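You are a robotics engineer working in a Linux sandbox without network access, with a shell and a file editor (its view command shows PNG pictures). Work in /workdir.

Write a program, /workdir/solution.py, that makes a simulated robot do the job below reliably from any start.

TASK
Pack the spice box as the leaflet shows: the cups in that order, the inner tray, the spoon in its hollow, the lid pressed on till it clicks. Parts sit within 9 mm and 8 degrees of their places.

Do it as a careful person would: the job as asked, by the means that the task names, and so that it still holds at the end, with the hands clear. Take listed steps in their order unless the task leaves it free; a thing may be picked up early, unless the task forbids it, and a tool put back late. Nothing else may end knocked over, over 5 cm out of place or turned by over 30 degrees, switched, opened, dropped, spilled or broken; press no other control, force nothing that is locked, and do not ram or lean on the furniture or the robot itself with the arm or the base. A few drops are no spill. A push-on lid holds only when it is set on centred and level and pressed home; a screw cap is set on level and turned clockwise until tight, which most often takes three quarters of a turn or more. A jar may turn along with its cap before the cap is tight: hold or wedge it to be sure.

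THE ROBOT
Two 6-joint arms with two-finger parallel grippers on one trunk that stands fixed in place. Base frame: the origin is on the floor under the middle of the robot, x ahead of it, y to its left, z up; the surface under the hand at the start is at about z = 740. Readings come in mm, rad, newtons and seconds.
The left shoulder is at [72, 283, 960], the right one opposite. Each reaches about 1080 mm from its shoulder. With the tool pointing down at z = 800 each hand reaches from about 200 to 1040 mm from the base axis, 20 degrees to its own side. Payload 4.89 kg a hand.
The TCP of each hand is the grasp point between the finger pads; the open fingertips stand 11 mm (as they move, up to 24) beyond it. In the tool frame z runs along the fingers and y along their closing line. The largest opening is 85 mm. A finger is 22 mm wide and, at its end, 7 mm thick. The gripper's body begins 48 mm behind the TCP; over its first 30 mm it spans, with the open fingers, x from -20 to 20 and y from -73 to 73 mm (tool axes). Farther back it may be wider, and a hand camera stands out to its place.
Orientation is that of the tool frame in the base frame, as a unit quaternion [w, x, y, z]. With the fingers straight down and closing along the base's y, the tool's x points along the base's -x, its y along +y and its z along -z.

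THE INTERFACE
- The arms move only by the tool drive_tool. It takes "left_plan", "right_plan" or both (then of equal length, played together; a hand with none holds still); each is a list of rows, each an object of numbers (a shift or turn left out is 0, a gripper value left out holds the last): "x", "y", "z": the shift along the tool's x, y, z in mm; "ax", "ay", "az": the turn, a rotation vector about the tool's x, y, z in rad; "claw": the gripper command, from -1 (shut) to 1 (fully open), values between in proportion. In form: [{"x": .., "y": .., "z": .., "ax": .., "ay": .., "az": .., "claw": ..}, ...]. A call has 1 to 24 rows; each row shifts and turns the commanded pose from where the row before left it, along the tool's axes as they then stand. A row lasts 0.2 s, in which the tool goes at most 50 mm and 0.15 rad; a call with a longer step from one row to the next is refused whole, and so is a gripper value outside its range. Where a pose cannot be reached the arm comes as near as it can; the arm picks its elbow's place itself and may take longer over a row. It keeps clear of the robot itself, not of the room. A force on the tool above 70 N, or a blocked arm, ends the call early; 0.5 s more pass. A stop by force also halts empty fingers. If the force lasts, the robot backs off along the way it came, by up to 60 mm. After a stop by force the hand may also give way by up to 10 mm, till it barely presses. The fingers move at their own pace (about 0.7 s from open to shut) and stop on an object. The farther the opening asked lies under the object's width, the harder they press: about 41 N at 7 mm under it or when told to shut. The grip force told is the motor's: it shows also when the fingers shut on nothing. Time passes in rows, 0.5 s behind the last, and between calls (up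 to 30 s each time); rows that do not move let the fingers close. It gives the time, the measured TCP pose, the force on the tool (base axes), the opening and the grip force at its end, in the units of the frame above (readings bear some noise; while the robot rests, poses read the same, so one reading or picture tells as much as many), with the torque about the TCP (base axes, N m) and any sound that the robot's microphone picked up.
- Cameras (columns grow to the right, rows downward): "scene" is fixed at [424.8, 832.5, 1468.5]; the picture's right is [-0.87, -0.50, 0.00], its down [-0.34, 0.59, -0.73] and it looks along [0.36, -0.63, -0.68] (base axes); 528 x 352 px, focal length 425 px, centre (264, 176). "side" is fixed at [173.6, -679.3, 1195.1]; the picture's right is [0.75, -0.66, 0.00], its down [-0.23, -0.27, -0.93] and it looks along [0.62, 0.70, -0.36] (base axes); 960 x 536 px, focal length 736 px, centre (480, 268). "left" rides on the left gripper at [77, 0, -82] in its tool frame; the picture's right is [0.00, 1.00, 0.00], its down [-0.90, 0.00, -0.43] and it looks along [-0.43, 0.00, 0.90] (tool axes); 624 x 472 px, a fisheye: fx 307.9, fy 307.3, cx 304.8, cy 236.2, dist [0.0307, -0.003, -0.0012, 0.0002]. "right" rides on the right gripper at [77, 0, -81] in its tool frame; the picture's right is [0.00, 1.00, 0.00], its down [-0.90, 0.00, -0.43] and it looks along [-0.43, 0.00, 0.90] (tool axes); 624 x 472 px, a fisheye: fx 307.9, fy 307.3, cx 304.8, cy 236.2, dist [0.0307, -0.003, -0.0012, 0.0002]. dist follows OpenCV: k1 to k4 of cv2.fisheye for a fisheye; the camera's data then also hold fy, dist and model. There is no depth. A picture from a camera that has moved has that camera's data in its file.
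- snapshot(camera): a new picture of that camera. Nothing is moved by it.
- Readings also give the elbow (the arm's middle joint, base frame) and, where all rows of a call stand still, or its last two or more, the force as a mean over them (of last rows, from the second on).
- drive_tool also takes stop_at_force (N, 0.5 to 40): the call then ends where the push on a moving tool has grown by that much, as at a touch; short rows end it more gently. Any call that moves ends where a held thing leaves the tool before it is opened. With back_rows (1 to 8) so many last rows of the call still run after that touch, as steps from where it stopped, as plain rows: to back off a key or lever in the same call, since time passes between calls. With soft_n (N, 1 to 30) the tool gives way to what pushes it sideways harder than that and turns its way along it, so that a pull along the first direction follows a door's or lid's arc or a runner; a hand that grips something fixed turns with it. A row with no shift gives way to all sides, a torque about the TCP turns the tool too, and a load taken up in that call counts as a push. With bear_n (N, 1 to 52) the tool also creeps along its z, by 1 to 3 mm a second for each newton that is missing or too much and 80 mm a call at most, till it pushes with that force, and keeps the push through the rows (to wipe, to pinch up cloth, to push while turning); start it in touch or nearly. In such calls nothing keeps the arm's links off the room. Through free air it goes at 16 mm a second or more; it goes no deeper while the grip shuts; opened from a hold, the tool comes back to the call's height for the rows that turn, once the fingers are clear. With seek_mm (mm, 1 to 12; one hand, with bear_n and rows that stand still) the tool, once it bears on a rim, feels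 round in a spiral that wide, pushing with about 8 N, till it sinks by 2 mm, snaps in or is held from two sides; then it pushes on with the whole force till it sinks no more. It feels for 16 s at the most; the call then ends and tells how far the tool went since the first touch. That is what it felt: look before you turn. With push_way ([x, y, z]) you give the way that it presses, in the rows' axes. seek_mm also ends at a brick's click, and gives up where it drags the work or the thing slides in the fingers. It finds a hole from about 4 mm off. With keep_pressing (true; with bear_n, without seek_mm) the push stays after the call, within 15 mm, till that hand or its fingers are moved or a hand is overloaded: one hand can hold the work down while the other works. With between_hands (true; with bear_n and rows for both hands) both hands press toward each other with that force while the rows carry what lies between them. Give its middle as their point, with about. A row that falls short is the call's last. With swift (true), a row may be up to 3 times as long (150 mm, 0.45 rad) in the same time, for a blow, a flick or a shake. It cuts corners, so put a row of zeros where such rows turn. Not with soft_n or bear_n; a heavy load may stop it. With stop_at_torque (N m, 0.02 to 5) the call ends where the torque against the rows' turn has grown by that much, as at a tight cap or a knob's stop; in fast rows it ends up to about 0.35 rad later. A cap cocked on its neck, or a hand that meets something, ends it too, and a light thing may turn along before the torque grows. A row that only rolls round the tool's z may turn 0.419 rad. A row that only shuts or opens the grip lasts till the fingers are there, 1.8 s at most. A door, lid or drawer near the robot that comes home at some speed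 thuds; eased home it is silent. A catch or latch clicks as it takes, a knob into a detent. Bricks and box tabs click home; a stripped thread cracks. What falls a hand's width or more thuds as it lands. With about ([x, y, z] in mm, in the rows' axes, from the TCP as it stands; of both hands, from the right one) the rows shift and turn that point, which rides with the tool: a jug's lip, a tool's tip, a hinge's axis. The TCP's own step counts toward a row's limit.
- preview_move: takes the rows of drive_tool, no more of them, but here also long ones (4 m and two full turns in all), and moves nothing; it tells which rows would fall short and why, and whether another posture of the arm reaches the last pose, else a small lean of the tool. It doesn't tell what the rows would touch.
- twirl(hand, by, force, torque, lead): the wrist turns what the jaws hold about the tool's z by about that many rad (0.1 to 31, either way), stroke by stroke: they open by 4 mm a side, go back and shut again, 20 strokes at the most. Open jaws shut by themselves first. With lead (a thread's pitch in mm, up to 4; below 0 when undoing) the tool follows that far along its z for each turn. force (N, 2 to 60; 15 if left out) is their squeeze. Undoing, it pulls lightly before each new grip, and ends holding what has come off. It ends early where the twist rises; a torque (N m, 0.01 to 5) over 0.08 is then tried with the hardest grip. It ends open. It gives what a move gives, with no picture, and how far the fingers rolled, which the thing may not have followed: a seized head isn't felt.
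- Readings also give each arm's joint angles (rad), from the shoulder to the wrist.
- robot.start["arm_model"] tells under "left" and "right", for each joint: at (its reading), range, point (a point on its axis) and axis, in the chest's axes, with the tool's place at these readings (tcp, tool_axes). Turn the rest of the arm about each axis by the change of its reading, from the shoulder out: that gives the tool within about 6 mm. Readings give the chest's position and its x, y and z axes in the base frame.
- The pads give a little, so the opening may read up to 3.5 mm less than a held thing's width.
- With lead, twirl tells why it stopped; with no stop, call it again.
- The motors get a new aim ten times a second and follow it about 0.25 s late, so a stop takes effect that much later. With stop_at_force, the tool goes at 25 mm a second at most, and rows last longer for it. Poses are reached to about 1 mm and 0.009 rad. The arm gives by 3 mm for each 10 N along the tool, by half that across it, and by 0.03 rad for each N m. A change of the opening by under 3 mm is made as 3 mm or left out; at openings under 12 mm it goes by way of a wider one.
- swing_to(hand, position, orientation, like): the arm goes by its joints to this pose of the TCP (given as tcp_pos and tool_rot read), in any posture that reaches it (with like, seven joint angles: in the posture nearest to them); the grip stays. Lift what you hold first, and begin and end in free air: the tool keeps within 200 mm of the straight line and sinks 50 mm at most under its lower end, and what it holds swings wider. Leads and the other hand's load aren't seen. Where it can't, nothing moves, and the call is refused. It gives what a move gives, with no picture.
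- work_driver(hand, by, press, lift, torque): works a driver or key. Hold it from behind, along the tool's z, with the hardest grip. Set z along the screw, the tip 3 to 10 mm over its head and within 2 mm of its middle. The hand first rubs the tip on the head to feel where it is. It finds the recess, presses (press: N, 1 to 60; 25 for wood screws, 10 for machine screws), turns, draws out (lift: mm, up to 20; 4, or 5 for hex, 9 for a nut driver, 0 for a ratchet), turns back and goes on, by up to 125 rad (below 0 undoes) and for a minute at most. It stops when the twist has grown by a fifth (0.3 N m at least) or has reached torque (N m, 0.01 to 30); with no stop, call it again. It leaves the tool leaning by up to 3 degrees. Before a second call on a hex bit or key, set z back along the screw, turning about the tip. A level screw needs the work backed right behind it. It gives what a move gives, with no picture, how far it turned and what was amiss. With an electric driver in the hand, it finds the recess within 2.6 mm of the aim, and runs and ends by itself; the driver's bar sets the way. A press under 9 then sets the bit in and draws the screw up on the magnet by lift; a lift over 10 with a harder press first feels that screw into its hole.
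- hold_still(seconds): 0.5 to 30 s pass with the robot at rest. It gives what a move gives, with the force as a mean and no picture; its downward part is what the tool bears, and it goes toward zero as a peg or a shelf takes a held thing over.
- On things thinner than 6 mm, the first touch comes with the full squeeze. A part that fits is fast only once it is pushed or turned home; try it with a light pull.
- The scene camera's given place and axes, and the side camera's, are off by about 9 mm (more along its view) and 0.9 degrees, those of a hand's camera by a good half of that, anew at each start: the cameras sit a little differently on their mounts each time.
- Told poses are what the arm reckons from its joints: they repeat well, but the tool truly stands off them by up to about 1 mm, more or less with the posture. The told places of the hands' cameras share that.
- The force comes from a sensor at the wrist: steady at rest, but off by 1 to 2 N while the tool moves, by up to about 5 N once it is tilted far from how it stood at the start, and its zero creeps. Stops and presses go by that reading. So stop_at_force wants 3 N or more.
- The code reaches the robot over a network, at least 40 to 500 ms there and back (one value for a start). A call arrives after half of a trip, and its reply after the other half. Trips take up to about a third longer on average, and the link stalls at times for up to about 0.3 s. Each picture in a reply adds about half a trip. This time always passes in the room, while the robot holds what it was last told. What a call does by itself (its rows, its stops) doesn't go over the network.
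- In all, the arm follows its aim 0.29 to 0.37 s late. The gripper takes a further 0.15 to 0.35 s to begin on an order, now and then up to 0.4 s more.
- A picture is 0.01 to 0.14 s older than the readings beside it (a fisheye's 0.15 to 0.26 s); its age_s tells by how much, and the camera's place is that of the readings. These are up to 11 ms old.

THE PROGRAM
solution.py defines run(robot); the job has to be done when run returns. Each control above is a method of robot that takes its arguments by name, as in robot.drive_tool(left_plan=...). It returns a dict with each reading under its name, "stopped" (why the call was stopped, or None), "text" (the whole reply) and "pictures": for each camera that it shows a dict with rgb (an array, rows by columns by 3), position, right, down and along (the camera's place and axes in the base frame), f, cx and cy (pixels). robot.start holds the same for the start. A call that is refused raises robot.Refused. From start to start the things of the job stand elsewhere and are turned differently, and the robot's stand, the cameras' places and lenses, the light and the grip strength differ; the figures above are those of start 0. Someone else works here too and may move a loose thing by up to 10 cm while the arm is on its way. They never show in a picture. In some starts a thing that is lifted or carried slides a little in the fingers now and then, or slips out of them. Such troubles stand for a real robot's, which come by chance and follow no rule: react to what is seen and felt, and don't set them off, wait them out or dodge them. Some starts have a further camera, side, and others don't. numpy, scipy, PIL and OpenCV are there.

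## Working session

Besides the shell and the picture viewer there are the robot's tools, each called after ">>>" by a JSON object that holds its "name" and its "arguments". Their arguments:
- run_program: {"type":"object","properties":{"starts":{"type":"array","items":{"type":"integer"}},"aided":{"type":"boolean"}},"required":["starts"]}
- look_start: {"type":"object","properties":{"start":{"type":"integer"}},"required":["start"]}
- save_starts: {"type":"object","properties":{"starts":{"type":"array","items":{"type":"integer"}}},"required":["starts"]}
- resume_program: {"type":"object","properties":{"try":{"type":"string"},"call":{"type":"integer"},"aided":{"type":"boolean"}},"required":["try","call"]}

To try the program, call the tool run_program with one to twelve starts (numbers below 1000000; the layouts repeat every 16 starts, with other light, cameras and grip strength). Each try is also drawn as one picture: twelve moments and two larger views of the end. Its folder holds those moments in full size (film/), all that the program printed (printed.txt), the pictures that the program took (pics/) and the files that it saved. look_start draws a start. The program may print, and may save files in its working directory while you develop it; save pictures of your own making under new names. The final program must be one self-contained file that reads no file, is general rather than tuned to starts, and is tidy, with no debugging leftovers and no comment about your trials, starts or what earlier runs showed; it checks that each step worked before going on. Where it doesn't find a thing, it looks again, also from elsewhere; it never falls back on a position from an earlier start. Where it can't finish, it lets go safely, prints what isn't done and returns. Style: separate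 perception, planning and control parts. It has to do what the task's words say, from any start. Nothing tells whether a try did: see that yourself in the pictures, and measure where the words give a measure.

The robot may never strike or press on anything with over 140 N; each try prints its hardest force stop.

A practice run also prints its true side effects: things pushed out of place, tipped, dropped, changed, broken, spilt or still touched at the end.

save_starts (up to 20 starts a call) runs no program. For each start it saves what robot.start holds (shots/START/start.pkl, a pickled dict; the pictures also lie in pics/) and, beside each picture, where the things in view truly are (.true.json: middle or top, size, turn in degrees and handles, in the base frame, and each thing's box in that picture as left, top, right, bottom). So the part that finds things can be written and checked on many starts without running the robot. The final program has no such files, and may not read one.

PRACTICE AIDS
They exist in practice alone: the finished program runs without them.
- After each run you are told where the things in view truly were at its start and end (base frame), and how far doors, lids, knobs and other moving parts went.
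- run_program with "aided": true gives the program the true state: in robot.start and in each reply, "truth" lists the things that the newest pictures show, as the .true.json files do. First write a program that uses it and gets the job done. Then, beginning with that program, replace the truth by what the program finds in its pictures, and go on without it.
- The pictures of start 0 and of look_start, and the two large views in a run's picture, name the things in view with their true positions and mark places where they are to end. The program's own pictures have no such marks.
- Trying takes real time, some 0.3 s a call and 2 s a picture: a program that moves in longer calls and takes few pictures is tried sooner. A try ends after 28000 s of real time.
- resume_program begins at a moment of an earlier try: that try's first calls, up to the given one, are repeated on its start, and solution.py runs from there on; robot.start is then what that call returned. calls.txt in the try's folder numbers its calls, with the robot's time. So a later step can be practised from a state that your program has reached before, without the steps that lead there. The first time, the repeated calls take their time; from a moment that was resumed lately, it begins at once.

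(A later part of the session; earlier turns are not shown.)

```bash
cd /workdir && ls && wc -l src/*.py rec.py && cat build.sh && cat src/a_head.py src/b_view.py
```

```text
base0.py
build.sh
cal0.py
cam.py
cols.pkl
dev.py
drop.py
drop_prog_old.py
drops.py
ed.py
ev.sh
final_v2.py
geo0.py
lf.py
lf2.py
mont.py
pics
rec.py
res.py
runs
sd.py
shots
so.py
solution.py
src
src_v1
src_v2
st.py
start0
sv.py
sv2.py
t1.py
t10.py
t11.py
t2.py
t3.py
t4.py
t5.py
t6.py
t7.py
t8.py
t9.py
tr.py
tt.py
tum.py
tum2.py
v
  213 src/a_head.py
  207 src/b_view.py
  290 src/c_find.py
  102 src/c_g_fallen.py
  430 src/d_plan.py
  173 src/e_ctrl.py
  331 src/f_job.py
   79 rec.py
 1825 total
cd /workdir; cat src/*.py > solution.py; [ "$1" = final ] || cat rec.py >> solution.py; python3 -c "import solution"
"""Packs the spice box as its leaflet shows: seven cups, the inner tray, the spoon, the lid.

The file has four parts: geometry, perception (pictures to places), planning (places to hand
poses) and control (moves, skills and the job). Lengths are in mm and angles in degrees, in the
base frame unless said otherwise.
"""
from collections import defaultdict
from dataclasses import dataclass, replace
from functools import cached_property, lru_cache
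from itertools import chain, product

import cv2
import numpy as np
from scipy.ndimage import gaussian_filter1d, maximum_filter
from scipy.optimize import least_squares, linear_sum_assignment
from scipy.spatial.transform import Rotation

# ======================================================================================
# Geometry
# ======================================================================================

TABLE_Z = 740.0
UP = np.array([0.0, 0.0, 1.0])
SIDES = {"left": 1, "right": -1}


@dataclass(frozen=True)
class Shape:
    """Sizes of a part. Its place is the middle of its rim; heights count from its foot."""
    name: str
    radius: float
    rim_height: float
    top_height: float
    grip_width: float = 0.0
    grip_height: float = 0.0    # how low the fingertips go

    def half_height(self, normal):
        """How far the body's middle is over its lowest point, with its axis along the normal."""
        return self.radius * np.hypot(*normal[:2]) + self.rim_height / 2 * abs(normal[2])


BOX = Shape("box", 91.6, 72.2, 72.2)
CUP = Shape("cup", 28.5, 35.0, 49.0, 14.0, 37.0)
TRAY = Shape("tray", 92.3, 18.4, 18.4, 16.0, 5.5)
LID = Shape("lid", 94.0, 15.0, 38.0, 30.0, 20.0)
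SPOON = Shape("spoon", 40.0, 9.0, 10.0, 10.0, 4.0)

BOX_FLOOR = 3.3
TRAY_FLOOR = 2.5
TRAY_SEAT = 56.0                # how high the packed tray's foot is over the box's
LID_SEAT = 61.0
BOX_INNER_RADIUS = 90.0
CUP_BODY_WIDTH = 54.6
CUP_LID_RADIUS = 25.5           # the coloured disc inside a cup's steel rim
RING_RADIUS = 59.3              # on which six cups stand round the middle one
HOLLOW_OFFSET = 46.5            # from the tray's middle, along its -y
HOLLOW_SIZE = (92.0, 32.0)
BOWL_OFFSET = 29.3              # from the spoon's middle, along its -x
BOWL_RADIUS = 11.0
HANDLE_OFFSET = 10.0            # where the spoon is held, along its x
LEAFLET_SIZE = (420.0, 301.0)
LEAFLET_LEAN = 29.6
LEAFLET_FOOT = 4.0              # height of the sheet's lower edge
FINGER_HALF_WIDTH = 11.0
FULL_OPENING = 85.0
CAMERA_PLACE = np.array([77.0, 0.0, -82.0])     # in the tool frame


def vec(*values):
    return np.array(values, float)


def heading(angle):
    """Level unit vector(s) at that angle from the base's x."""
    angle = np.radians(angle)
    return np.stack([np.cos(angle), np.sin(angle), np.zeros_like(angle)], -1)


def bearing(vector):
    return float(np.degrees(np.arctan2(vector[1], vector[0])))


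def lean_of(axis):
    return float(np.degrees(np.arccos(np.clip(axis[2], -1, 1))))


def wrap(angle):
    return (angle + 180.0) % 360.0 - 180.0


def unit(vector):
    return vector / (np.linalg.norm(vector, axis=-1, keepdims=True) + 1e-12)


def level_distance(a, b):
    return float(np.linalg.norm(a[:2] - b[:2]))


def at_height(point, z):
    return vec(point[0], point[1], z)


def plane_axes(normal):
    """Rows: the base's x, y and z after the shortest turn that takes z to the normal."""
    x, y, z = normal
    share = 1 / (1 + z + 1e-12)
    return vec((1 - share * x * x, -share * x * y, -x), (-share * x * y, 1 - share * y * y, -y), (x, y, z))


def levelling(normal):
    """The shortest turn that stands the normal upright."""
    return Rotation.from_matrix(plane_axes(normal))


def fingertip_depth(opening):
    """How far the fingertips stand beyond the TCP; the fingers swing on 57 mm links."""
    return np.sqrt(57.15 ** 2 - (opening / 2 - 5.5) ** 2) - 32.95


@dataclass(frozen=True, eq=False)
class Pose:
    """A pose of the TCP. With no yaw, tilt or roll the fingers point down and the camera is on
    the robot's side. Tilt turns about the closing line, the fingers away from the camera."""
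    position: np.ndarray
    yaw: float = 0.0
    tilt: float = 0.0
    roll: float = 0.0

    @cached_property
    def axes(self):
        turn = Rotation.from_euler("ZYX", [self.yaw, -self.tilt, self.roll], degrees=True)
        return turn.as_matrix() * vec(-1, 1, -1)

    @classmethod
    def from_axes(cls, position, axes, near_yaw=0.0):
        yaw, pitch, roll = Rotation.from_matrix(axes * vec(-1, 1, -1)).as_euler("ZYX", degrees=True)
        return cls(np.asarray(position, float), near_yaw + wrap(yaw - near_yaw), -pitch, roll)

    def to_base(self, points):
        return self.position + points @ self.axes.T

    def to_tool(self, points):
        return (points - self.position) @ self.axes

    def shifted(self, by):
        return replace(self, position=self.position + by)

    def at_height(self, z):
        return replace(self, position=at_height(self.position, z))

    def turned(self, turn, about):
        return Pose.from_axes(about + turn.apply(self.position - about),
                              turn.as_matrix() @ self.axes, self.yaw)

    def toward(self, goal, share):
        return Pose(self.position + share * (goal.position - self.position),
                    self.yaw + share * (goal.yaw - self.yaw),
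                    self.tilt + share * (goal.tilt - self.tilt),
                    self.roll + share * (goal.roll - self.roll))


@dataclass(frozen=True, eq=False)
class Part:
    """A part where it was seen, or where it is to go."""
    shape: Shape
    centre: np.ndarray
    yaw: float = 0.0
    normal: tuple = (0.0, 0.0, 1.0)
    quality: float = 1.0
    has_fallen: bool = False    # it leans, lies on its side or is upside down

    @classmethod
    def standing(cls, shape, foot, yaw=0.0):
        return cls(shape, foot + shape.rim_height * UP, yaw)

    @property
    def foot(self):
        return self.centre - self.shape.rim_height * np.asarray(self.normal)

    @property
    def middle(self):
        return (self.centre + self.foot) / 2

    @property
    def lowest(self):
        return self.middle[2] - self.shape.half_height(self.normal)

    @property
    def lean(self):
        return lean_of(self.normal)

    def is_at(self, other, distance, angle):
        return (level_distance(self.centre, other.centre) < distance
                and abs(self.centre[2] - other.centre[2]) < distance
                and np.dot(self.normal, other.normal) > np.cos(np.radians(angle))
                and abs(wrap(self.yaw - other.yaw)) < angle)


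def gripper_blocks(opening):
    """Corner points (tool frame) of convex blocks that together enclose the gripper."""
    tip, pad = fingertip_depth(opening), opening / 2
    knuckle = 62 + 0.13 * opening
    outlines = [(11, product((pad, pad + 7.5), (tip, tip - 39))),
                (11, product((pad + 3, pad + 13), (tip - 8, tip - 52))),
                (20, [(pad, tip - 40), (pad + 14, tip - 40), (20, -85), (6, -85)]),
                (14, [(pad + 10, tip - 41), (pad + 31, tip - 41), (knuckle, -60), (knuckle, -80),
                      (20, -90)])]
    outlines = [(half, list(outline)) for half, outline in outlines]
    blocks = [vec(*[(x, side * y, z) for x in (-half, half) for y, z in outline])
              for half, outline in outlines for side in (-1, 1)]
    return blocks + [vec(*product((-37, 37), (-38, 38), (-68, -90)))]


# ======================================================================================
# Perception
# ======================================================================================

class View:
    """A picture of a hand camera, with the pose of the hand that took it.

    mount corrects the camera's told place: a shift (mm) and a turn (rad) in its own axes.
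    grey is the colour in which the camera shows grey things."""

    def __init__(self, picture, tool, opening, mount=np.zeros(6), grey=np.ones(3)):
        self.picture, self.tool, self.opening, self.grey = picture, tool, opening, grey
        self.is_calibrated = mount.any()
        told = np.stack([picture["right"], picture["down"], picture["along"]], 1)
        self.origin = picture["position"] + told @ mount[:3]
        self.axes = told @ Rotation.from_rotvec(mount[3:]).as_matrix()

    def corrected(self, mount, grey=np.ones(3)):
        return View(self.picture, self.tool, self.opening, mount, grey)

    def project(self, points):
        lens = self.picture
        local = (points - self.origin) @ self.axes
        off_axis = np.hypot(local[..., 0], local[..., 1]) + 1e-9
        angle = np.minimum(np.arctan2(off_axis, local[..., 2]), 1.6)
        bent = angle * np.polyval([*lens["dist"][::-1], 1.0], angle ** 2) / off_axis
        return np.stack([lens["cx"] + lens["f"] * bent * local[..., 0],
                         lens["cy"] + lens["fy"] * bent * local[..., 1]], -1)

    def at_height(self, point, z):
        """The point on the same line of sight at that height."""
        sight = point - self.origin
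        return self.origin + sight * (z - self.origin[2]) / sight[2]

    def pixels_per_mm(self, point):
        return self.picture["f"] / np.linalg.norm(point - self.origin)

    @cached_property
    def rgb(self):
        return np.minimum(self.picture["rgb"] * (self.grey.max() / self.grey), 255).astype(np.float32)

    @cached_property
    def steel(self):
        """High on steel and paper; low on wood, whatever its grain, and on the spices."""
        return self.rgb[..., 2] - 0.5 * self.rgb[..., 0]

    @cached_property
    def brass(self):
        """High on yellowish things; about zero on wood and on anything grey."""
        red, green, blue = cv2.split(cv2.GaussianBlur(self.rgb, (0, 0), 0.7))
        return (green - 0.45 * red - 0.55 * blue) / (green + 30.0)

    @cached_property
    def clear(self):
        """1 where neither the gripper nor the lens's dark corners hide the scene."""
        lens = self.picture
        mask = np.zeros(lens["rgb"].shape[:2], np.uint8)
        cv2.circle(mask, (round(lens["cx"]), round(lens["cy"])), round(1.07 * lens["f"]), 1, -1)
        for block in gripper_blocks(self.opening):
            corners = self.tool.to_base(block)
            outline = self.project((corners[:, None] + corners[None]) / 2).reshape(-1, 2)
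            cv2.fillConvexPoly(mask, cv2.convexHull(outline.astype(np.int32)), 0)
        mask[[0, -1]] = mask[:, [0, -1]] = 0
        return cv2.erode(mask, np.ones((9, 9), np.uint8)).astype(np.float32)

    def sample(self, image, points):
        return sample_pixels(image, self.project(points))

    def shows(self, points):
        return self.sample(self.clear, points) > 0.99


def sample_pixels(image, pixels):
    grid = (pixels if pixels.ndim == 3 else pixels.reshape(1, -1, 2)).astype(np.float32)
    values = cv2.remap(image, grid, None, cv2.INTER_LINEAR, borderMode=cv2.BORDER_REPLICATE)
    return values.reshape(pixels.shape[:-1] + image.shape[2:])


class Patch:
    """A square of a level plane as a view shows it: columns run along x, rows along y."""

    def __init__(self, view, centre, half_size, step):
        self.step = step
        x, y = self.grid(half_size)
        self.points = centre + np.stack([x, y, np.zeros_like(x)], -1)
        self.pixels = view.project(self.points)
        self.clear = (sample_pixels(view.clear, self.pixels) > 0.99).astype(np.float32)
        self.blur = max(0.5, 0.5 * step * view.pixels_per_mm(centre))

    def grid(self, half_size):
        count = int(np.ceil(half_size / self.step))
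        line = np.arange(-count, count + 1) * self.step
        return np.meshgrid(line, line)

    def sample(self, image):
        return sample_pixels(cv2.GaussianBlur(image, (0, 0), self.blur), self.pixels)

    def peaks(self, score, least, spacing, count):
        """The points of the highest local maxima of a score over the patch."""
        top = (score == maximum_filter(score, int(spacing / self.step) | 1)) & (score > least)
        return self.points[top][np.argsort(-score[top])[:count]]


def correlate(image, kernel):
    return cv2.filter2D(image, -1, kernel.astype(np.float32), borderType=cv2.BORDER_CONSTANT)


# ---- Round rims ----------------------------------------------------------------------

RIM_ANGLES = np.arange(0.0, 360.0, 3.0)


def circle(centre, radius, normal=UP, angles=RIM_ANGLES):
    return centre + radius * heading(angles) @ plane_axes(normal)


@dataclass(frozen=True)
class Edge:
    """A round edge of a part. sign is 1 if it is brighter within, -1 if without, 0 if either."""
    radius: float
    sign: int = 1
    height: float = 0.0         # over the rim

    def points(self, part, angles=RIM_ANGLES):
        return circle(part.centre + self.height * vec(*part.normal), self.radius, part.normal, angles)


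CUP_EDGES = (Edge(CUP.radius), Edge(CUP_LID_RADIUS, -1))
WHITE_CUP_EDGES = (Edge(CUP.radius), Edge(CUP_LID_RADIUS, 0),
                   Edge(CUP.grip_width / 2, 1, CUP.top_height - CUP.rim_height))


def search_rims(view, edges, centre, span, count):
    """Rough middles of level rims at the height of centre, up to span from it."""
    radius = edges[0].radius
    patch = Patch(view, centre, span + radius + 5, 1.25 if radius < 50 else 2.5)
    steel = patch.sample(view.steel)
    slope_x, slope_y = cv2.Sobel(steel, -1, 1, 0) / 8, cv2.Sobel(steel, -1, 0, 1) / 8
    weight = patch.clear / (np.hypot(slope_x, slope_y) + 3.0)
    x, y = patch.grid(radius + 5)
    distance = np.hypot(x, y) + 1e-9
    scores = []
    for edge in edges:
        band = np.clip(1 - abs(distance - edge.radius) / patch.step, 0, None)
        band /= band.sum()
        fall = -(correlate(slope_x * weight, band * x / distance)
                 + correlate(slope_y * weight, band * y / distance))
        scores.append((edge.sign or 1) * fall / np.maximum(correlate(patch.clear, band), 0.45))
    return patch.peaks(np.max(scores, 0), 0.3, radius, count)


class Trace:
    """Where a picture shows an edge, within window pixels of where it is expected."""

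    def __init__(self, view, part, edge, window):
        pixels = view.project(edge.points(part))
        along = unit(np.roll(pixels, -1, 0) - np.roll(pixels, 1, 0))
        outward = np.stack([along[:, 1], -along[:, 0]], 1)
        outward *= np.sign(np.sum(outward * (pixels - pixels.mean(0))))
        offsets = np.arange(-window - 2, window + 2.01, 0.125)
        lines = pixels[:, None] + offsets[None, :, None] * outward[:, None]
        fall = -8 * gaussian_filter1d(sample_pixels(view.steel, lines), 6, 1, order=1)[:, 16:-16]
        fall, lines = edge.sign * fall if edge.sign else abs(fall), lines[:, 16:-16]
        best = fall.argmax(1)
        shown = sample_pixels(view.clear, lines[:, [0, -1]]).min(1) > 0.99
        found = shown & (fall.max(1) > 2.5) & (best > 0) & (best < fall.shape[1] - 1)
        self.edge, self.shown = edge, shown.mean()
        self.angles, self.pixels, self.outward = RIM_ANGLES[found], lines[found, best[found]], outward[found]

    def errors(self, view, part):
        expected = view.project(self.edge.points(part, self.angles))
        return np.sum((expected - self.pixels) * self.outward, 1)


def fit_rim(view, guess, edges, height_play=0.05, lean_play=0.01):
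    """Refines a part's place on its rim's edges. The plays say how far its height and lean may
    differ from the guess. Returns None unless the picture bears the rim out."""
    def placed(change):
        normal = unit(guess.normal + np.radians(change[3:]) @ plane_axes(guess.normal)[:2])
        return replace(guess, centre=guess.centre + change[:3], normal=tuple(normal))

    def errors(change):
        part = placed(change)
        return np.concatenate([soften(trace.errors(view, part)) for trace in traces] + [change / play])

    play = vec(50, 50, height_play, lean_play, lean_play)
    change = np.zeros(5)
    first = max(3.0, 0.05 * guess.shape.radius * view.pixels_per_mm(guess.centre))
    for window in (first, 3.0, 2.0):
        traces = [Trace(view, placed(change), edge, window) for edge in edges]
        if sum(len(trace.angles) for trace in traces) < 20:
            return None
        traces = [trace for trace in traces if len(trace.angles)]
        change = least_squares(errors, change, xtol=1e-4, ftol=1e-5).x
    part, on_rim, on_knob = placed(change), set(), set()
    for trace in traces:
        (on_knob if trace.edge.height else on_rim).update(trace.angles[abs(trace.errors(view, part)) < 1])
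    if len(on_rim) / len(RIM_ANGLES) < max(0.3, 0.6 * traces[0].shown):
        return None
    return replace(part, quality=(len(on_rim) + 0.2 * len(on_knob)) / len(RIM_ANGLES))


def soften(errors, scale=0.5):
    """Residuals whose squares make a Cauchy loss, so that stray edges hardly count."""
    return np.sign(errors) * scale * np.sqrt(np.log1p((errors / scale) ** 2))
```

```bash
cd /workdir && cat src/f_job.py
```

```text
class Scout:
    """Takes the cameras round, with empty hands, and notes in the layout what they show."""

    def __init__(self, hands, layout):
        self.hands, self.layout = hands, layout

    def table_views(self):
        for side in sorted(SIDES, key=lambda side: side != self.hands.active.side):
            for pose in survey_poses(side):
                yield side, self.hands.look_from(side, pose)

    def survey(self):
        """Finds the box, calibrates both cameras on its rim and notes the parts on the table."""
        views, parts = list(self.table_views()), self.layout.parts
        box = best_of(find_on_table(view, ["box"]).get("box") for _, view in views)
        parts["box"] = box or self.search("box", self.hands.active.aim.position)
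        for side in (views[-1][0], views[0][0]):
            self.calibrate(self.hands.arms[side])
        for side, view in views:
            view = view.corrected(self.hands.arms[side].mount, self.hands.arms[side].grey)
            for name, part in find_on_table(view, self.layout.unpacked).items():
                parts[name] = best_of([parts.get(name), part])

    def calibrate(self, arm):
        for _ in range(3):
            poses = calibration_poses(arm.reach, self.layout.box)
            views = [self.hands.look_from(arm.side, pose) for pose in poses]
            fit = calibrate_mount(views, self.layout.box)
            if fit:
                arm.mount, self.layout.parts["box"] = fit
                arm.grey = calibrate_grey(views, self.layout.box)
                return
            self.layout.parts["box"] = self.search("box", self.layout.box.centre)
        raise Stuck(f"the {arm.side} camera's views of the box don't agree")

    def read_leaflet(self):
        layout, hands = self.layout, self.hands
        for side in sorted(SIDES, key=lambda side: side != hands.active.side):
            view = hands.look_from(side, leaflet_search_pose(hands.reaches[side], layout.box))
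            leaflet = find_leaflet(view, layout.box.centre + vec(350, 0, 0), 300)
            for pose in reading_poses(hands.reaches[side], leaflet) if leaflet else ():
                view = hands.look_from(side, pose)
                layout.leaflet = find_leaflet(view, leaflet.foot, 30) or leaflet
                layout.drawn = read_leaflet(view, layout.leaflet)
                if layout.drawn:
                    return
        raise Stuck("the leaflet could not be read")

    def search(self, name, near):
        """Looks for a thing round a point, and then wherever views of the whole table hint at it."""
        for point in chain([near], self.hints(name)):
            part = self.search_round(name, point)
            if part:
                return part
        raise Stuck(f"the {label(name)} was not found")

    def hints(self, name):
        views = []
        for _, view in self.table_views():
            views.append(view)
            part = self.sight(view, name)
            if part:
                yield part.centre
        if SHAPES[name] in DRUMS:
            parts = [self.sight_fallen(views, name, vec(x, y, 0))
                     for x, y in product((650, 920), range(-540, 541, 270))]
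            yield from (part.middle for part in sorted(parts, key=lambda part: -part.quality)[:3])

    def search_round(self, name, point):
        """The thing as two views agree on it. Where none do, it doesn't stand level."""
        arm, views, sightings = self.hands.nearest(point), [], {}
        for pose in poses_round(self.layout, arm.reach, point):
            views.append(self.hands.look_from(arm.side, pose))
            part = self.sight(views[-1], name)
            for view, earlier in sightings.items() if part else ():
                if part.is_at(earlier, 5, 8):
                    upturned = name == "spoon" and is_upturned(view, earlier) and is_upturned(views[-1], part)
                    return replace(earlier, has_fallen=upturned)
            if part:
                sightings[views[-1]] = part
        if SHAPES[name] not in DRUMS:
            return next(iter(sightings.values()), None)
        part = self.sight_fallen(views, name, point)
        if part.quality < 0.4:
            return None
        level = part.lean < 5 and measure_part(views[0], name, replace(part, has_fallen=False))
        return level or part

    def sight(self, view, name):
        """The thing, if the view shows it standing level on another part or on the table."""
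        perches = [] if name == "box" else self.layout.perches(name)
        found = (find_parts(view, [name], foot, span) for foot, span in perches)
        return (next(filter(None, found), None) or find_on_table(view, [name])).get(name)

    def sight_fallen(self, views, name, point):
        box = self.layout.box
        others = {other: part for other, part in self.layout.parts.items() if other not in (name, "box")}
        others |= find_parts(views[0], set(others) & set(CUPS), box.foot + BOX_FLOOR * UP, 70)
        return find_fallen(views, name, point, 190, box, others.values())

    def view_of_box(self):
        """A close view from over the box, wherever it stands now."""
        arm, layout = self.hands.active, self.layout
        turn = np.clip(arm.aim.yaw - bearing(layout.box.centre - arm.reach.base), -140, 140)
        for turn in (turn, 0, 90):
            view = self.hands.look_from(arm.side, pose_over(arm.reach, layout.box.centre, turn, 155))
            box = find_box(view, layout.box.foot, 25)
            layout.note_box(box or self.search("box", layout.box.centre))
            if box:
                return view
        raise Stuck("the box can't be made out from close by")

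    def inspect_box(self):
        """Notes the box and the uppermost parts in it. Returns those that have left their places."""
        layout, view = self.layout, self.view_of_box()
        layer = next((names for names in (["lid"], ["tray", "spoon"]) if layout.is_in_place(names[0])), CUPS)
        names, seen = [name for name in layer if layout.is_in_place(name)], {}
        for name in names:
            part = measure_part(view, name, layout.parts[name], resting=True)
            if part and (name not in CUPS or cup_name(view, part.centre) == name):
                seen[name] = part
        if layer is CUPS:
            seen = find_parts(view, names, layout.box.foot + BOX_FLOOR * UP, 70) | seen
        layout.note_contents(seen)
        return [name for name in names if name not in seen or not layout.is_in_place(name)]


class Packer:
    """Does the job step by step, choosing each step from what the layout then holds."""

    def __init__(self, robot):
        self.hands, self.layout = Hands(robot), Layout()
        self.scout = Scout(self.hands, self.layout)
        self.current = None     # the part that is being handled
        self.lost = []          # parts that are not where the layout has them
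        self.box_is_checked = False

    def pack(self):
        self.scout.survey()
        self.scout.read_leaflet()
        for _ in range(30 * TRIES_PER_PART):
            if not self.layout.unpacked and not self.lost and self.box_is_checked:
                return
            try:
                self.step()
            except Mishap as mishap:
                print(f"Looking again: {mishap}.")
                self.box_is_checked = False
                self.lost = [self.current] if self.current else self.lost
        raise Stuck("too many steps went wrong")

    def step(self):
        layout = self.layout
        if self.hands.active.held:
            self.put_down()
        elif self.lost:
            self.find(self.lost[0])
            self.current, self.lost = None, self.lost[1:]
        elif layout.part_askew():
            self.set_aside(layout.part_askew())
        elif not self.box_is_checked:
            self.lost = self.scout.inspect_box()
            self.box_is_checked = True
        else:
            self.bring(layout.unpacked[0])

    def find(self, name):
        """Looks for a part where it was; if it was being handled, a little behind the hand."""
        near, last = self.hands.active.aim.position, self.layout.parts.get(name)
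        if last:
            way_back = at_height(last.centre - near, 0)
            near = near + way_back / (max(1, np.linalg.norm(way_back) / 60) if name == self.current else 1)
        self.layout.parts[name] = self.scout.search(name, near)

    def bring(self, name):
        """Puts the part in its place, or first does what that takes."""
        layout = self.layout
        if name not in layout.parts:
            self.find(name)
        stray = layout.cup_in_way_of(name)
        plan = not stray and plan_transfer(layout, self.hands.reaches, name, layout.goal_of(name))
        if not plan:
            self.set_aside(stray or name)
            return
        arm = self.take(name, plan)
        if not layout.is_in_place(name):
            view = self.carry(arm, plan.place.pose(layout.goal_of(name)))
            self.check_box_stands(view)
            self.lower(arm, layout.goal_of(name))
        if name == "lid":
            self.press_home(arm)
        self.let_go(arm, layout.goal_of(name))

    def set_aside(self, name):
        """Moves the part to a free place on the table, where it is easy to take."""
        plan = plan_setting_aside(self.layout, self.hands.reaches, name)
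        if not plan:
            raise Stuck(f"the {label(name)} lies where no hand can take it")
        arm = self.take(name, plan)
        self.leave_on_table(arm, plan.place.pose(plan.goal), plan.goal)

    def put_down(self):
        """Sets the held part on the nearest free place of the table."""
        arm = self.hands.active
        for goal in self.layout.spare_places(self.current, arm.held):
            pose = arm.aim.shifted(goal.middle - arm.held.middle)
            if arm.reach.reaches(pose):
                self.leave_on_table(arm, pose, goal)
                return
        raise Stuck("there is no room to set a part down")

    # ---- Skills ------------------------------------------------------------------------

    def take(self, name, plan):
        """Grips the part, looking at it from above and again from close by."""
        self.layout.tried[name].append(plan.pick)
        if len(self.layout.tried[name]) > TRIES_PER_PART:
            raise Stuck(f"the {label(name)} would not go into its place")
        arm, part, grasp = self.hands.use(plan.side), self.layout.parts[name], plan.pick
        self.current, arm.heard = name, ""
        arm.travel(grasp.approach(part).at_height(TRAVEL_Z), opening=FULL_OPENING)
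        if part.has_fallen:
            arm.set_opening(grasp.opening)
            arm.move_freely([grasp.approach(part)], step=5.0, stop_at_force=TOUCH_FORCE)
        else:
            part = self.confirm(arm.look(), part)
            arm.move_freely([grasp.approach(part)], step=15, opening=grasp.opening)
            part = self.confirm(arm.look(), part)
        if arm.feel_toward(grasp.pose(part), step=5.0) > 4:
            raise Mishap(f"the fingers met something over the {label(name)}")
        arm.set_opening(0)
        if abs(arm.opening - grasp.width) > 3.5:
            arm.release()
            raise Mishap(f"the fingers missed the {label(name)}")
        arm.held = as_gripped(part, arm.pose)
        return arm

    def confirm(self, view, part):
        """The part as this view shows it; a poor view only tells that it is still there."""
        seen = measure_part(view, self.current, part, resting=True)
        if not seen or not seen.is_at(part, 15 if seen.quality > 0.5 else 6, 10):
            raise Mishap(f"the {label(self.current)} is not where it was seen")
        self.layout.parts[self.current] = seen if seen.quality > 0.5 else part
        return self.layout.parts[self.current]

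    def carry(self, arm, pose):
        """Lifts the held part and takes it over that pose. Returns the view from there."""
        arm.rise()
        self.look_at_load(arm)
        arm.travel(pose.at_height(TRAVEL_Z), step=35)
        return self.look_at_load(arm)

    def look_at_load(self, arm):
        """Measures how the part lies in the fingers, as it may have slid."""
        view = arm.look()
        arm.held = measure_part(view, self.current, arm.held) or arm.held
        return view

    def check_box_stands(self, view):
        if SHAPES[self.current] in (CUP, SPOON):
            box = find_box(view, self.layout.box.foot, 130)
            if box and not box.is_at(self.layout.box, 4, 5):
                self.layout.note_box(box)
                raise Mishap("the box has been moved")

    def lower(self, arm, goal):
        """Lowers the held part till it rests at the goal's height."""
        over_edges = {CUP: 42, TRAY: 24, LID: 22, SPOON: 12}[goal.shape] * UP
        for _ in range(3):
            arm.feel_toward(pose_to_set(arm.pose, arm.held, goal).shifted(over_edges), step=5.0)
            if arm.held:
                self.look_at_load(arm)
                target = pose_to_set(arm.pose, arm.held, goal)
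                arm.move_freely([target.shifted(over_edges)], step=5.0, stop_at_force=TOUCH_FORCE)
                if abs(arm.feel_toward(target.shifted(-8 * UP), step=3.0) - 8) < 4.5 and arm.held:
                    return
            if not arm.held:
                break
        raise Mishap(f"the {label(self.current)} did not come to rest in its place")

    def press_home(self, arm):
        """Presses the lid down, harder and harder, till it clicks; then eases off."""
        def clicked():
            return "snap" in arm.heard or "click" in arm.heard

        for _ in range(20):
            if clicked() or arm.push > PRESS_FORCE or arm.move([arm.aim.shifted(-2 * UP)], step=1.1):
                break
        self.layout.lid_is_fast = clicked()
        arm.move([arm.aim.shifted(GIVE * arm.push * UP)], step=5.0)

    def leave_on_table(self, arm, pose, goal):
        """Sets the held part down under that pose. How it comes to rest has yet to be seen."""
        arm.travel(pose.at_height(TRAVEL_Z), step=35)
        arm.touch_down()
        self.lost = [self.current]
        self.let_go(arm, goal)

    def let_go(self, arm, goal):
        self.layout.parts[self.current] = goal
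        self.box_is_checked = False
        arm.release()
        arm.rise()
        self.current = None

    def withdraw(self):
        """Sets down what is still held, where it is if need be, and takes the hands away."""
        for arm in sorted(self.hands.arms.values(), key=lambda arm: arm is not self.hands.active):
            for _ in range(3):
                try:
                    if arm.held:
                        arm.touch_down()
                        arm.release()
                    self.hands.rest(arm)
                    break
                except Mishap as mishap:
                    print(f"While taking the {arm.side} hand away: {mishap}.")


def label(name):
    return f"{name} cup" if name in CUPS else name


def run(robot):
    packer = Packer(robot)
    try:
        packer.pack()
        print("The spice box is packed and its lid has clicked.")
    except (Stuck, Mishap) as trouble:
        print(f"Not finished: {trouble}. Not done: {', '.join(map(label, packer.layout.unpacked))}.")
    packer.withdraw()
```

```bash
cd /workdir && cat src/d_plan.py
```

```text
# ======================================================================================
# Planning
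# ======================================================================================

TRAVEL_Z = TABLE_Z + 155        # of the TCP: whatever it holds passes over the box
STEEPEST_TILT = 50


class Reach:
    """What one arm can reach, from the lengths and joint ranges of its model."""

    def __init__(self, model, chest):
        points, axes = vec(*model["point"]) + chest, vec(*model["axis"])

        def in_plane(first, second):
            link = points[second] - points[first]
            return np.linalg.norm(link - (link @ axes[1]) * axes[1])

        self.base = points[0]
        self.aside = (points[5] - points[0]) @ axes[1]
        self.length = in_plane(1, 3) + in_plane(3, 4)
        self.wrist = abs((points[6] - points[5]) @ axes[5])
        self.hand = abs((model["tcp"] + chest - points[5]) @ axes[6])
        self.roll_range = np.degrees(model["range"][6][1])

    def posture(self, pose):
        """The arm's spare length and its wrist's roll at that pose."""
        x_axis, _, z_axis = pose.axes.T
        wrist = pose.position - self.hand * z_axis - self.base
        way = bearing(wrist) - np.degrees(np.arcsin(self.aside / max(np.hypot(*wrist[:2]), 200)))
        link = unit(np.cross(z_axis, heading(way + 90)))
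        roll = np.degrees(np.arctan2(np.cross(link, x_axis) @ z_axis, -link @ x_axis))
        roll = pose.yaw - way + wrap(roll - pose.yaw + way)
        stretch = np.linalg.norm(wrist - self.wrist * link - self.aside * heading(way + 90))
        return self.length - stretch, roll

    def strain(self, pose):
        """Zero well within the arm's range, rising toward its ends, infinite beyond them."""
        spare, roll = self.posture(pose)
        spare_roll = self.roll_range - abs(roll)
        if spare < 5 or spare_roll < 5:
            return np.inf
        return 0.1 * max(0, 20 - spare) ** 2 + 0.3 * max(0, 15 - spare_roll) + 0.01 * abs(roll)

    def reaches(self, pose):
        spare, roll = self.posture(pose)
        return spare > 2 and abs(roll) < self.roll_range - 1

    def drawn_in(self, pose, spare=15):
        """The pose, shifted toward the shoulder as far as it takes to be reached with ease."""
        inward = 5 * unit(at_height(self.base - pose.position, 0))
        for _ in range(120):
            if self.posture(pose)[0] >= spare:
                break
            pose = pose.shifted(inward)
        return pose

    def route(self, start, goal):
        """Poses that lead to the goal; where the straight way is out of reach, it bends inward."""
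        line = [start.toward(goal, share) for share in np.linspace(0, 1, 17)[1:-1]]
        if all(self.reaches(pose) for pose in line):
            return [goal]
        return [self.drawn_in(pose, 10) for pose in line] + [goal]


class Layout:
    """What is known of the things on the table, and where the parts belong."""

    def __init__(self):
        self.parts = {}
        self.leaflet = None
        self.drawn = {}         # the leaflet's cups in their order, with their drawn places
        self.ring_yaw = -90.0   # the box is round: pack it as the leaflet looks from the robot
        self.lid_is_fast = False
        self.tried = defaultdict(list)      # the grasps made so far on each part

    @property
    def box(self):
        return self.parts["box"]

    @property
    def unpacked(self):
        """The parts that are not in their places yet, in the order of packing."""
        names = [name for name in (*(self.drawn or CUPS), "tray", "spoon") if not self.is_in_place(name)]
        return names if self.lid_is_fast and self.is_in_place("lid") else names + ["lid"]

    def is_at_box(self, name):
        """Whether the part is in the box or lies on it."""
        part = self.parts.get(name)
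        overhang = part and (0 if part.shape is SPOON else part.shape.radius - 5)
        return bool(part) and level_distance(part.centre, self.box.centre) < BOX.radius + overhang

    def is_in_place(self, name):
        if not self.drawn or name not in self.parts or (name == "spoon" and not self.is_in_place("tray")):
            return False
        return self.parts[name].is_at(self.place_of(name), 5.5, 6.0) and not self.parts[name].has_fallen

    def note_box(self, box):
        """Takes a new sighting of the box; if it was moved, what is in it went along."""
        shift = at_height(box.centre - self.box.centre, 0)
        if np.linalg.norm(shift) > 4:
            for name in [name for name in self.parts if self.is_at_box(name)]:
                self.parts[name] = replace(self.parts[name], centre=self.parts[name].centre + shift)
        elif not self.is_at_box("tray"):
            self.parts["box"] = box

    def note_contents(self, seen):
        """Takes sightings of the parts in the box, and from the cups how the box is turned."""
        self.parts.update(seen)
        turns = [wrap(bearing(cup.centre - self.box.centre) - self.drawn[name] - self.ring_yaw)
                 for name, cup in seen.items() if self.drawn.get(name) is not None]
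        if turns and np.ptp(turns) < 8 and abs(np.mean(turns)) > 2:
            self.ring_yaw = wrap(self.ring_yaw + np.mean(turns))

    def place_of(self, name):
        """Where the leaflet puts the part."""
        if name == "lid":
            return Part.standing(LID, self.box.foot + LID_SEAT * UP)
        if name == "tray":
            return Part.standing(TRAY, self.box.foot + TRAY_SEAT * UP, self.ring_yaw)
        if name == "spoon":
            tray = self.parts["tray"]
            hollow = tray.foot + TRAY_FLOOR * UP + HOLLOW_OFFSET * heading(tray.yaw - 90)
            return Part.standing(SPOON, hollow, tray.yaw)
        angle = self.drawn[name]
        outward = 0 if angle is None else RING_RADIUS * heading(self.ring_yaw + angle)
        return Part.standing(CUP, self.box.foot + BOX_FLOOR * UP + outward)

    def goal_of(self, name):
        """The part's place; for a cup, eased away from the wall and from its neighbours."""
        place = self.place_of(name)
        others = [self.parts[cup].centre[:2] for cup in CUPS if cup != name and self.is_at_box(cup)]
        if place.shape is not CUP or not others:
            return place

        def crowding(xy):
            gaps = np.r_[np.linalg.norm(others - xy, axis=1) - 2 * CUP.radius,
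                         BOX_INNER_RADIUS - CUP.radius - level_distance(xy, self.box.centre)]
            return np.r_[4 * np.maximum(0, 2.0 - gaps), xy - place.centre[:2]]

        eased = least_squares(crowding, place.centre[:2]).x
        return replace(place, centre=at_height(eased, place.centre[2]))

    def part_askew(self):
        """A part that has fallen over, or the tray or the lid if it lies on the box out of its place."""
        fallen = [name for name, part in self.parts.items() if part.has_fallen]
        covers = [name for name in ("lid", "tray") if self.is_at_box(name) and not self.is_in_place(name)]
        return next(iter(fallen + covers), None)

    def cup_in_way_of(self, name):
        """A stray cup in the box that takes up that cup's place."""
        strays = [cup for cup in self.unpacked if cup in CUPS and cup != name and self.is_at_box(cup)]
        return next((cup for cup in strays if name in CUPS and level_distance(
            self.parts[cup].centre, self.place_of(name).centre) < 2 * CUP.radius), None)

    def perches(self, name):
        """Level places over the table where the part may have landed: a foot and a span each."""
        heights = {CUP: [BOX_FLOOR], TRAY: [TRAY_SEAT, BOX.rim_height], SPOON: [],
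                   LID: [LID_SEAT, TRAY_SEAT + TRAY.rim_height]}[SHAPES[name]]
        feet = [self.box.foot + height * UP for height in heights]
        feet += [self.parts[other].foot + height * UP
                 for other, height in (("tray", TRAY_FLOOR), ("lid", LID.rim_height))
                 if other != name and other in self.parts]
        return [(foot, 85) for foot in feet]

    def spare_places(self, name, near):
        """Free places for the part on the near half of the table, the nearest first."""
        feet = sorted(vec(*product(range(610, 830, 30), range(-480, 481, 30), [TABLE_Z])),
                      key=lambda foot: level_distance(foot, near.centre))
        return [Part.standing(near.shape, foot, near.yaw) for foot in feet if all(
            level_distance(foot, part.centre) > near.shape.radius + part.shape.radius + 45
            for other, part in self.parts.items() if other != name)]

    def clearance(self, points, ignored=()):
        """The least distance of those points from the things, roughly."""
        gaps = [np.inf]
        for name, part in self.parts.items():
            if name in ignored:
                continue
            shape, out = part.shape, np.linalg.norm(points[:, :2] - part.centre[:2], axis=1)
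            above = points[:, 2] - part.foot[2]
            beside = abs(out - shape.radius + 1) - 1 if shape is BOX else out - shape.radius
            if shape is TRAY:
                beside = abs(out - shape.radius + 4) - 4
            gaps.append(np.maximum(beside, above - shape.rim_height).min())
            if shape.grip_width:
                gaps.append(np.maximum(out - shape.grip_width / 2, above - shape.top_height).min())
        if self.leaflet:
            right, up, out = self.leaflet.axes @ (points - self.leaflet.foot).T
            gaps.append(np.max([abs(right) - LEAFLET_SIZE[0] / 2, up - LEAFLET_SIZE[1], out], 0).min() - 10)
        return min(gaps)


@lru_cache
def hand_points(opening):
    """Points (tool frame) along the edges of the gripper, the camera and the wrist."""
    blocks = gripper_blocks(opening) + [vec(*product((60, 105), (-22, 22), (-75, -125))),
                                        vec(*product((-64, 40), (-40, 40), (-88, -280)))]
    shares = np.linspace(0, 1, 9)[:, None, None, None]
    points = [(block + shares * (block[:, None] - block)).reshape(-1, 3) for block in blocks]
    return np.unique(np.concatenate(points).round(), axis=0)


def as_gripped(part, tool):
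    """The part once the closing fingers have centred it, and lined up the spoon's handle."""
    centre, yaw, closing = part.centre, part.yaw, tool.axes[:, 1]
    if part.shape is SPOON:
        yaw += wrap(2 * (tool.yaw - yaw)) / 2
        centre = centre + HANDLE_OFFSET * (heading(part.yaw) - heading(yaw))
    return replace(part, centre=centre - tool.to_tool(centre)[1] * closing, yaw=yaw)


def carried(part, start, end):
    """The held part, after the hand went from one pose to the other."""
    turn = (end.yaw - start.yaw) * (part.shape in (TRAY, SPOON))
    return replace(part, centre=end.to_base(start.to_tool(part.centre)), yaw=part.yaw + turn,
                   normal=tuple(end.axes @ start.axes.T @ part.normal))


def pose_to_set(tool, held, goal):
    """The hand's pose that brings the held part, as it lies in the fingers, level to the goal."""
    turn = Rotation.from_euler("z", wrap(goal.yaw - held.yaw), degrees=True)
    if held.lean > 100 / held.shape.radius:     # more than the picture's doubt
        turn = turn * levelling(held.normal)
    return tool.turned(turn, held.centre).shifted(goal.centre - held.centre)


@dataclass(frozen=True)
class Grasp:
    """How a hand is turned against a part, and how far it is open, to take it or to leave it.
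    width is that of what it holds: a knob, the spoon's handle or a fallen cup's body."""
    yaw: float
    tilt: float
    width: float
    opening: float
    cost: float = 0.0

    def pose(self, part):
        """The hand's pose, with the fingers as far round the part as they may go."""
        if self.width == CUP_BODY_WIDTH:
            height, toward_corner, overlap = CUP.rim_height / 2, 0.0, 8.0
        else:
            toward_corner = 7.0 * np.clip(self.tilt / 25, -1, 1)
            overlap = max(0, abs(self.tilt) - STEEPEST_TILT) / 8
            height = part.shape.grip_height + (
                FINGER_HALF_WIDTH - abs(toward_corner)) * abs(np.sin(np.radians(self.tilt)))
        spot = part.foot + height * UP
        if part.shape is SPOON:
            spot = spot + HANDLE_OFFSET * heading(part.yaw) - 2.5 * part.has_fallen * UP
        pose = Pose(spot, self.yaw, self.tilt)
        pose = pose.shifted(-pose.axes @ vec(toward_corner, 0, fingertip_depth(self.width) - overlap))
        return pose.turned(levelling(part.normal).inv(), part.foot) if part.lean > 1 else pose

    def approach(self, part):
        """The pose from which the open fingers go straight to the grip."""
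        pose, shape = self.pose(part), part.shape
        if part.has_fallen and shape is CUP:
            return pose.shifted(-(self.width / 2 + 15) * pose.axes[:, 2])
        return pose.shifted((shape.top_height - shape.grip_height + 8) * vec(*part.normal))


@dataclass(frozen=True, eq=False)
class Transfer:
    side: str
    pick: Grasp
    place: Grasp
    goal: Part
    cost: float


def rated(grasp, layout, reach, name, part):
    """The grasp with the cost of its strain, and of things near the hand or in the camera's
    sight; None if it won't do."""
    pose = grasp.pose(part)
    lean = lean_of(-pose.axes[:, 2])
    if (part.has_fallen and lean > STEEPEST_TILT + 1) or reach.strain(pose) == np.inf:
        return None
    poses = [pose] + [grasp.approach(part).shifted(up * UP) for up in (0, 25) if part.has_fallen]
    strain = max(reach.strain(pose), reach.strain(poses[-1].at_height(TRAVEL_Z)))
    hand = hand_points(grasp.opening)
    over_table = np.min(pose.to_base(hand)[:, 2] - 12 * (hand[:, 2] < -40)) - TABLE_Z
    if strain == np.inf or over_table < 0:
        return None
    gap = layout.clearance(np.concatenate([each.to_base(hand) for each in poses]), [name])
    if gap < 1.5:
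        return None
    sight_gap = layout.clearance(np.linspace(part.centre, pose.to_base(CAMERA_PLACE), 25), [name])
    cost = strain + 0.3 * lean + 2 * max(0, 7 - gap) + 0.1 * max(0, 25 - gap)
    return replace(grasp, cost=grasp.cost + cost + (not part.has_fallen) * max(0, 15 - sight_gap))


def grasp_choices(layout, part, tilt, width, skews=(0,)):
    """Grasps all round the part. The spoon is held across its handle, or that many degrees askew."""
    cramped = part.shape is not LID and level_distance(part.centre, layout.box.centre) < BOX.radius
    opening = width + (11 if part.has_fallen else 7 if cramped else 22)
    if part.shape is SPOON:
        return [Grasp(wrap(part.yaw) + turn + skew, tilt, width, opening + abs(skew) / 3, 0.3 * abs(skew))
                for turn in range(-360, 361, 180) for skew in ((0,) if cramped else skews)]
    return [Grasp(wrap(part.yaw) + turn, tilt, width, opening) for turn in range(-400, 401, 10)]


def feasible(grasps, layout, reach, name, part):
    return list(filter(None, (rated(grasp, layout, reach, name, part) for grasp in grasps)))


def cheapest(choices):
    return min(filter(None, choices), key=lambda choice: choice.cost, default=None)


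def repeat_cost(layout, name, pick):
    """Steers away from grasps like those that were made on the part more than once."""
    return 6 * max(0, sum(abs(wrap(pick.yaw - tried.yaw)) < 45 for tried in layout.tried[name]) - 1)


def pairing_cost(layout, part, goal, pick, place):
    """Infinite unless the two grasps give the part its yaw. Low if the hand turns little and
    the camera is over the box's middle, the tray's hollow or the spoon's bowl."""
    cost = pick.cost + place.cost + 0.015 * abs(place.yaw - pick.yaw) + 0.02 * max(0, pick.tilt) ** 2
    if part.shape not in (TRAY, SPOON):
        return cost - 0.03 * heading(place.yaw) @ np.clip(goal.centre - layout.box.centre, -60, 60)
    if abs(wrap(place.yaw - pick.yaw - goal.yaw + part.yaw)) > (1 if part.shape is TRAY else 60):
        return np.inf
    return cost + 0.04 * abs(wrap(place.yaw - goal.yaw - (90 if part.shape is TRAY else 0)))


def plan_transfer(layout, reaches, name, goal):
    """The best way to bring a part to a goal in one grip, or None. Far parts are reached by
    leaning the hand about its closing line, which keeps the pads upright."""
    part, width, best = layout.parts[name], goal.shape.grip_width, None
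    tilts = sorted(range(-STEEPEST_TILT, STEEPEST_TILT // 2 + 1, 5), key=abs)
    for tilt, (side, reach) in product(tilts, reaches.items()):
        if best and 0.6 * abs(tilt) > best.cost + 2:
            break
        picks = grasp_choices(layout, part, tilt, width, range(-40, 41, 10))
        picks = feasible(picks, layout, reach, name, part)
        places = picks and feasible(grasp_choices(layout, goal, tilt, width), layout, reach, name, goal)
        for pick, place in product(picks, places):
            cost = pairing_cost(layout, part, goal, pick, place) + repeat_cost(layout, name, pick)
            if cost < (best.cost if best else np.inf):
                best = Transfer(side, pick, place, goal, cost)
    return best


def plan_standing_up(layout, reaches, name, goal):
    """The best way to stand a fallen cup up, by its knob or its body. Where the hand can't lean
    far enough, the cup is set down leaning, and rocks upright or gets a second grip."""
    cup, plans = layout.parts[name], []
    for (side, reach), width in product(reaches.items(), (CUP.grip_width, CUP_BODY_WIDTH)):
        limit = 90 if width == CUP.grip_width else 180
        picks = [cheapest(replace(pick, cost=pick.cost + repeat_cost(layout, name, pick)) for pick in
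                          feasible(grasp_choices(layout, cup, tilt, width), layout, reach, name, cup))
                 for tilt in range(-limit, limit + 1, 10)]
        places = [cheapest(feasible(grasp_choices(layout, goal, tilt, width)[::3], layout, reach, name, goal))
                  for tilt in range(-STEEPEST_TILT, STEEPEST_TILT + 1, 10)]
        for pick, place in product(filter(None, picks), filter(None, places)):
            lean_left = abs(pick.tilt - place.tilt)
            cost = pick.cost + place.cost + 0.5 * lean_left + 20 * (lean_left > 40)
            if lean_left <= 110:
                plans.append(Transfer(side, pick, place, goal, cost))
    return cheapest(plans)


def plan_turning_over(layout, reaches, name, goal):
    """The best way to stand the upturned spoon on its bowl's tip, leaning a little past upright."""
    spoon, plans = layout.parts[name], []
    raised = replace(goal, centre=goal.centre + SPOON.radius * UP)
    for side, reach in reaches.items():
        picks = [Grasp(wrap(spoon.yaw) + turn, 35, SPOON.grip_width, 30) for turn in (-180, 180)]
        places = [Grasp(yaw, -70, SPOON.grip_width, 30) for yaw in range(-240, 241, 15)]
        for pick, place in product(feasible(picks, layout, reach, name, spoon),
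                                   feasible(places, layout, reach, name, raised)):
            sideways = abs(np.sin(np.radians(place.yaw - bearing(goal.centre - reach.base))))
            plans.append(Transfer(side, pick, place, raised, pick.cost + place.cost + 10 * sideways))
    return cheapest(plans) or plan_transfer(layout, reaches, name, replace(goal, yaw=180.0))


def plan_setting_aside(layout, reaches, name):
    """The best way to get a part to a free place on the table, the right way up, or None."""
    part = layout.parts[name]
    righting = {CUP: plan_standing_up, SPOON: plan_turning_over} if part.has_fallen else {}
    plans = (righting.get(part.shape, plan_transfer)(layout, reaches, name, goal)
             for goal in layout.spare_places(name, part)[:40:8])
    return next(filter(None, plans), None)


def rest_pose(side):
    return Pose(vec(480, 540 * SIDES[side], TABLE_Z + 300))


def survey_poses(side):
    """Poses from which a hand's camera sees its half of the table."""
    sign = SIDES[side]
    return [Pose(vec(x, sign * y, TABLE_Z + 310), sign * yaw, tilt) for x, y, yaw, tilt in
            ((690, 430, 0, 0), (690, 120, 0, 0), (860, 130, -10, 10), (900, 450, 0, 10))]


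def pose_over(reach, point, turn, height):
    """A pose from which the camera looks down on the point, turned from the arm's bearing."""
    yaw = bearing(point - reach.base) + turn
    return reach.drawn_in(Pose(at_height(point, TABLE_Z + height) + 25 * heading(yaw), yaw))


def poses_round(layout, reach, point):
    """Poses from which the camera sees a spot from above, and then from all sides."""
    point = at_height(point, TABLE_Z + 30)
    poses = [Pose(point, bearing(point - reach.base) + turn, 15) for turn in (-30, -90, -150, 30, 90, 150)]
    poses = [reach.drawn_in(pose.shifted(-pose.axes @ vec(-10, 0, 195))) for pose in poses]
    return [pose_over(reach, point, 0, 260)] + [
        pose for pose in poses if layout.clearance(pose.to_base(hand_points(FULL_OPENING))) > 30]


def calibration_poses(reach, box):
    way = bearing(box.centre - reach.base)
    return [reach.drawn_in(Pose(box.centre + height * UP + ahead * heading(way + turn)
                                + aside * heading(way + turn + 90), way + turn, tilt))
            for turn, tilt, height, ahead, aside in
            ((-150, -25, 100, -20, 0), (-80, 0, 150, 10, 70), (0, 0, 75, 25, 0),
             (120, 0, 80, 20, 0), (50, 15, 150, 50, -70))]


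def leaflet_search_pose(reach, box):
    return reach.drawn_in(Pose(at_height(box.centre + vec(120, 0, 0), TABLE_Z + 290), 0, 50))


def reading_poses(reach, leaflet):
    """Poses that show the sheet's upper row of steps, with the fingers clear of it."""
    return [reach.drawn_in(Pose(leaflet.to_base((aside, 250)) + out * leaflet.axes[2], leaflet.yaw, 50))
            for aside, out in ((60, 200), (0, 260))]
```

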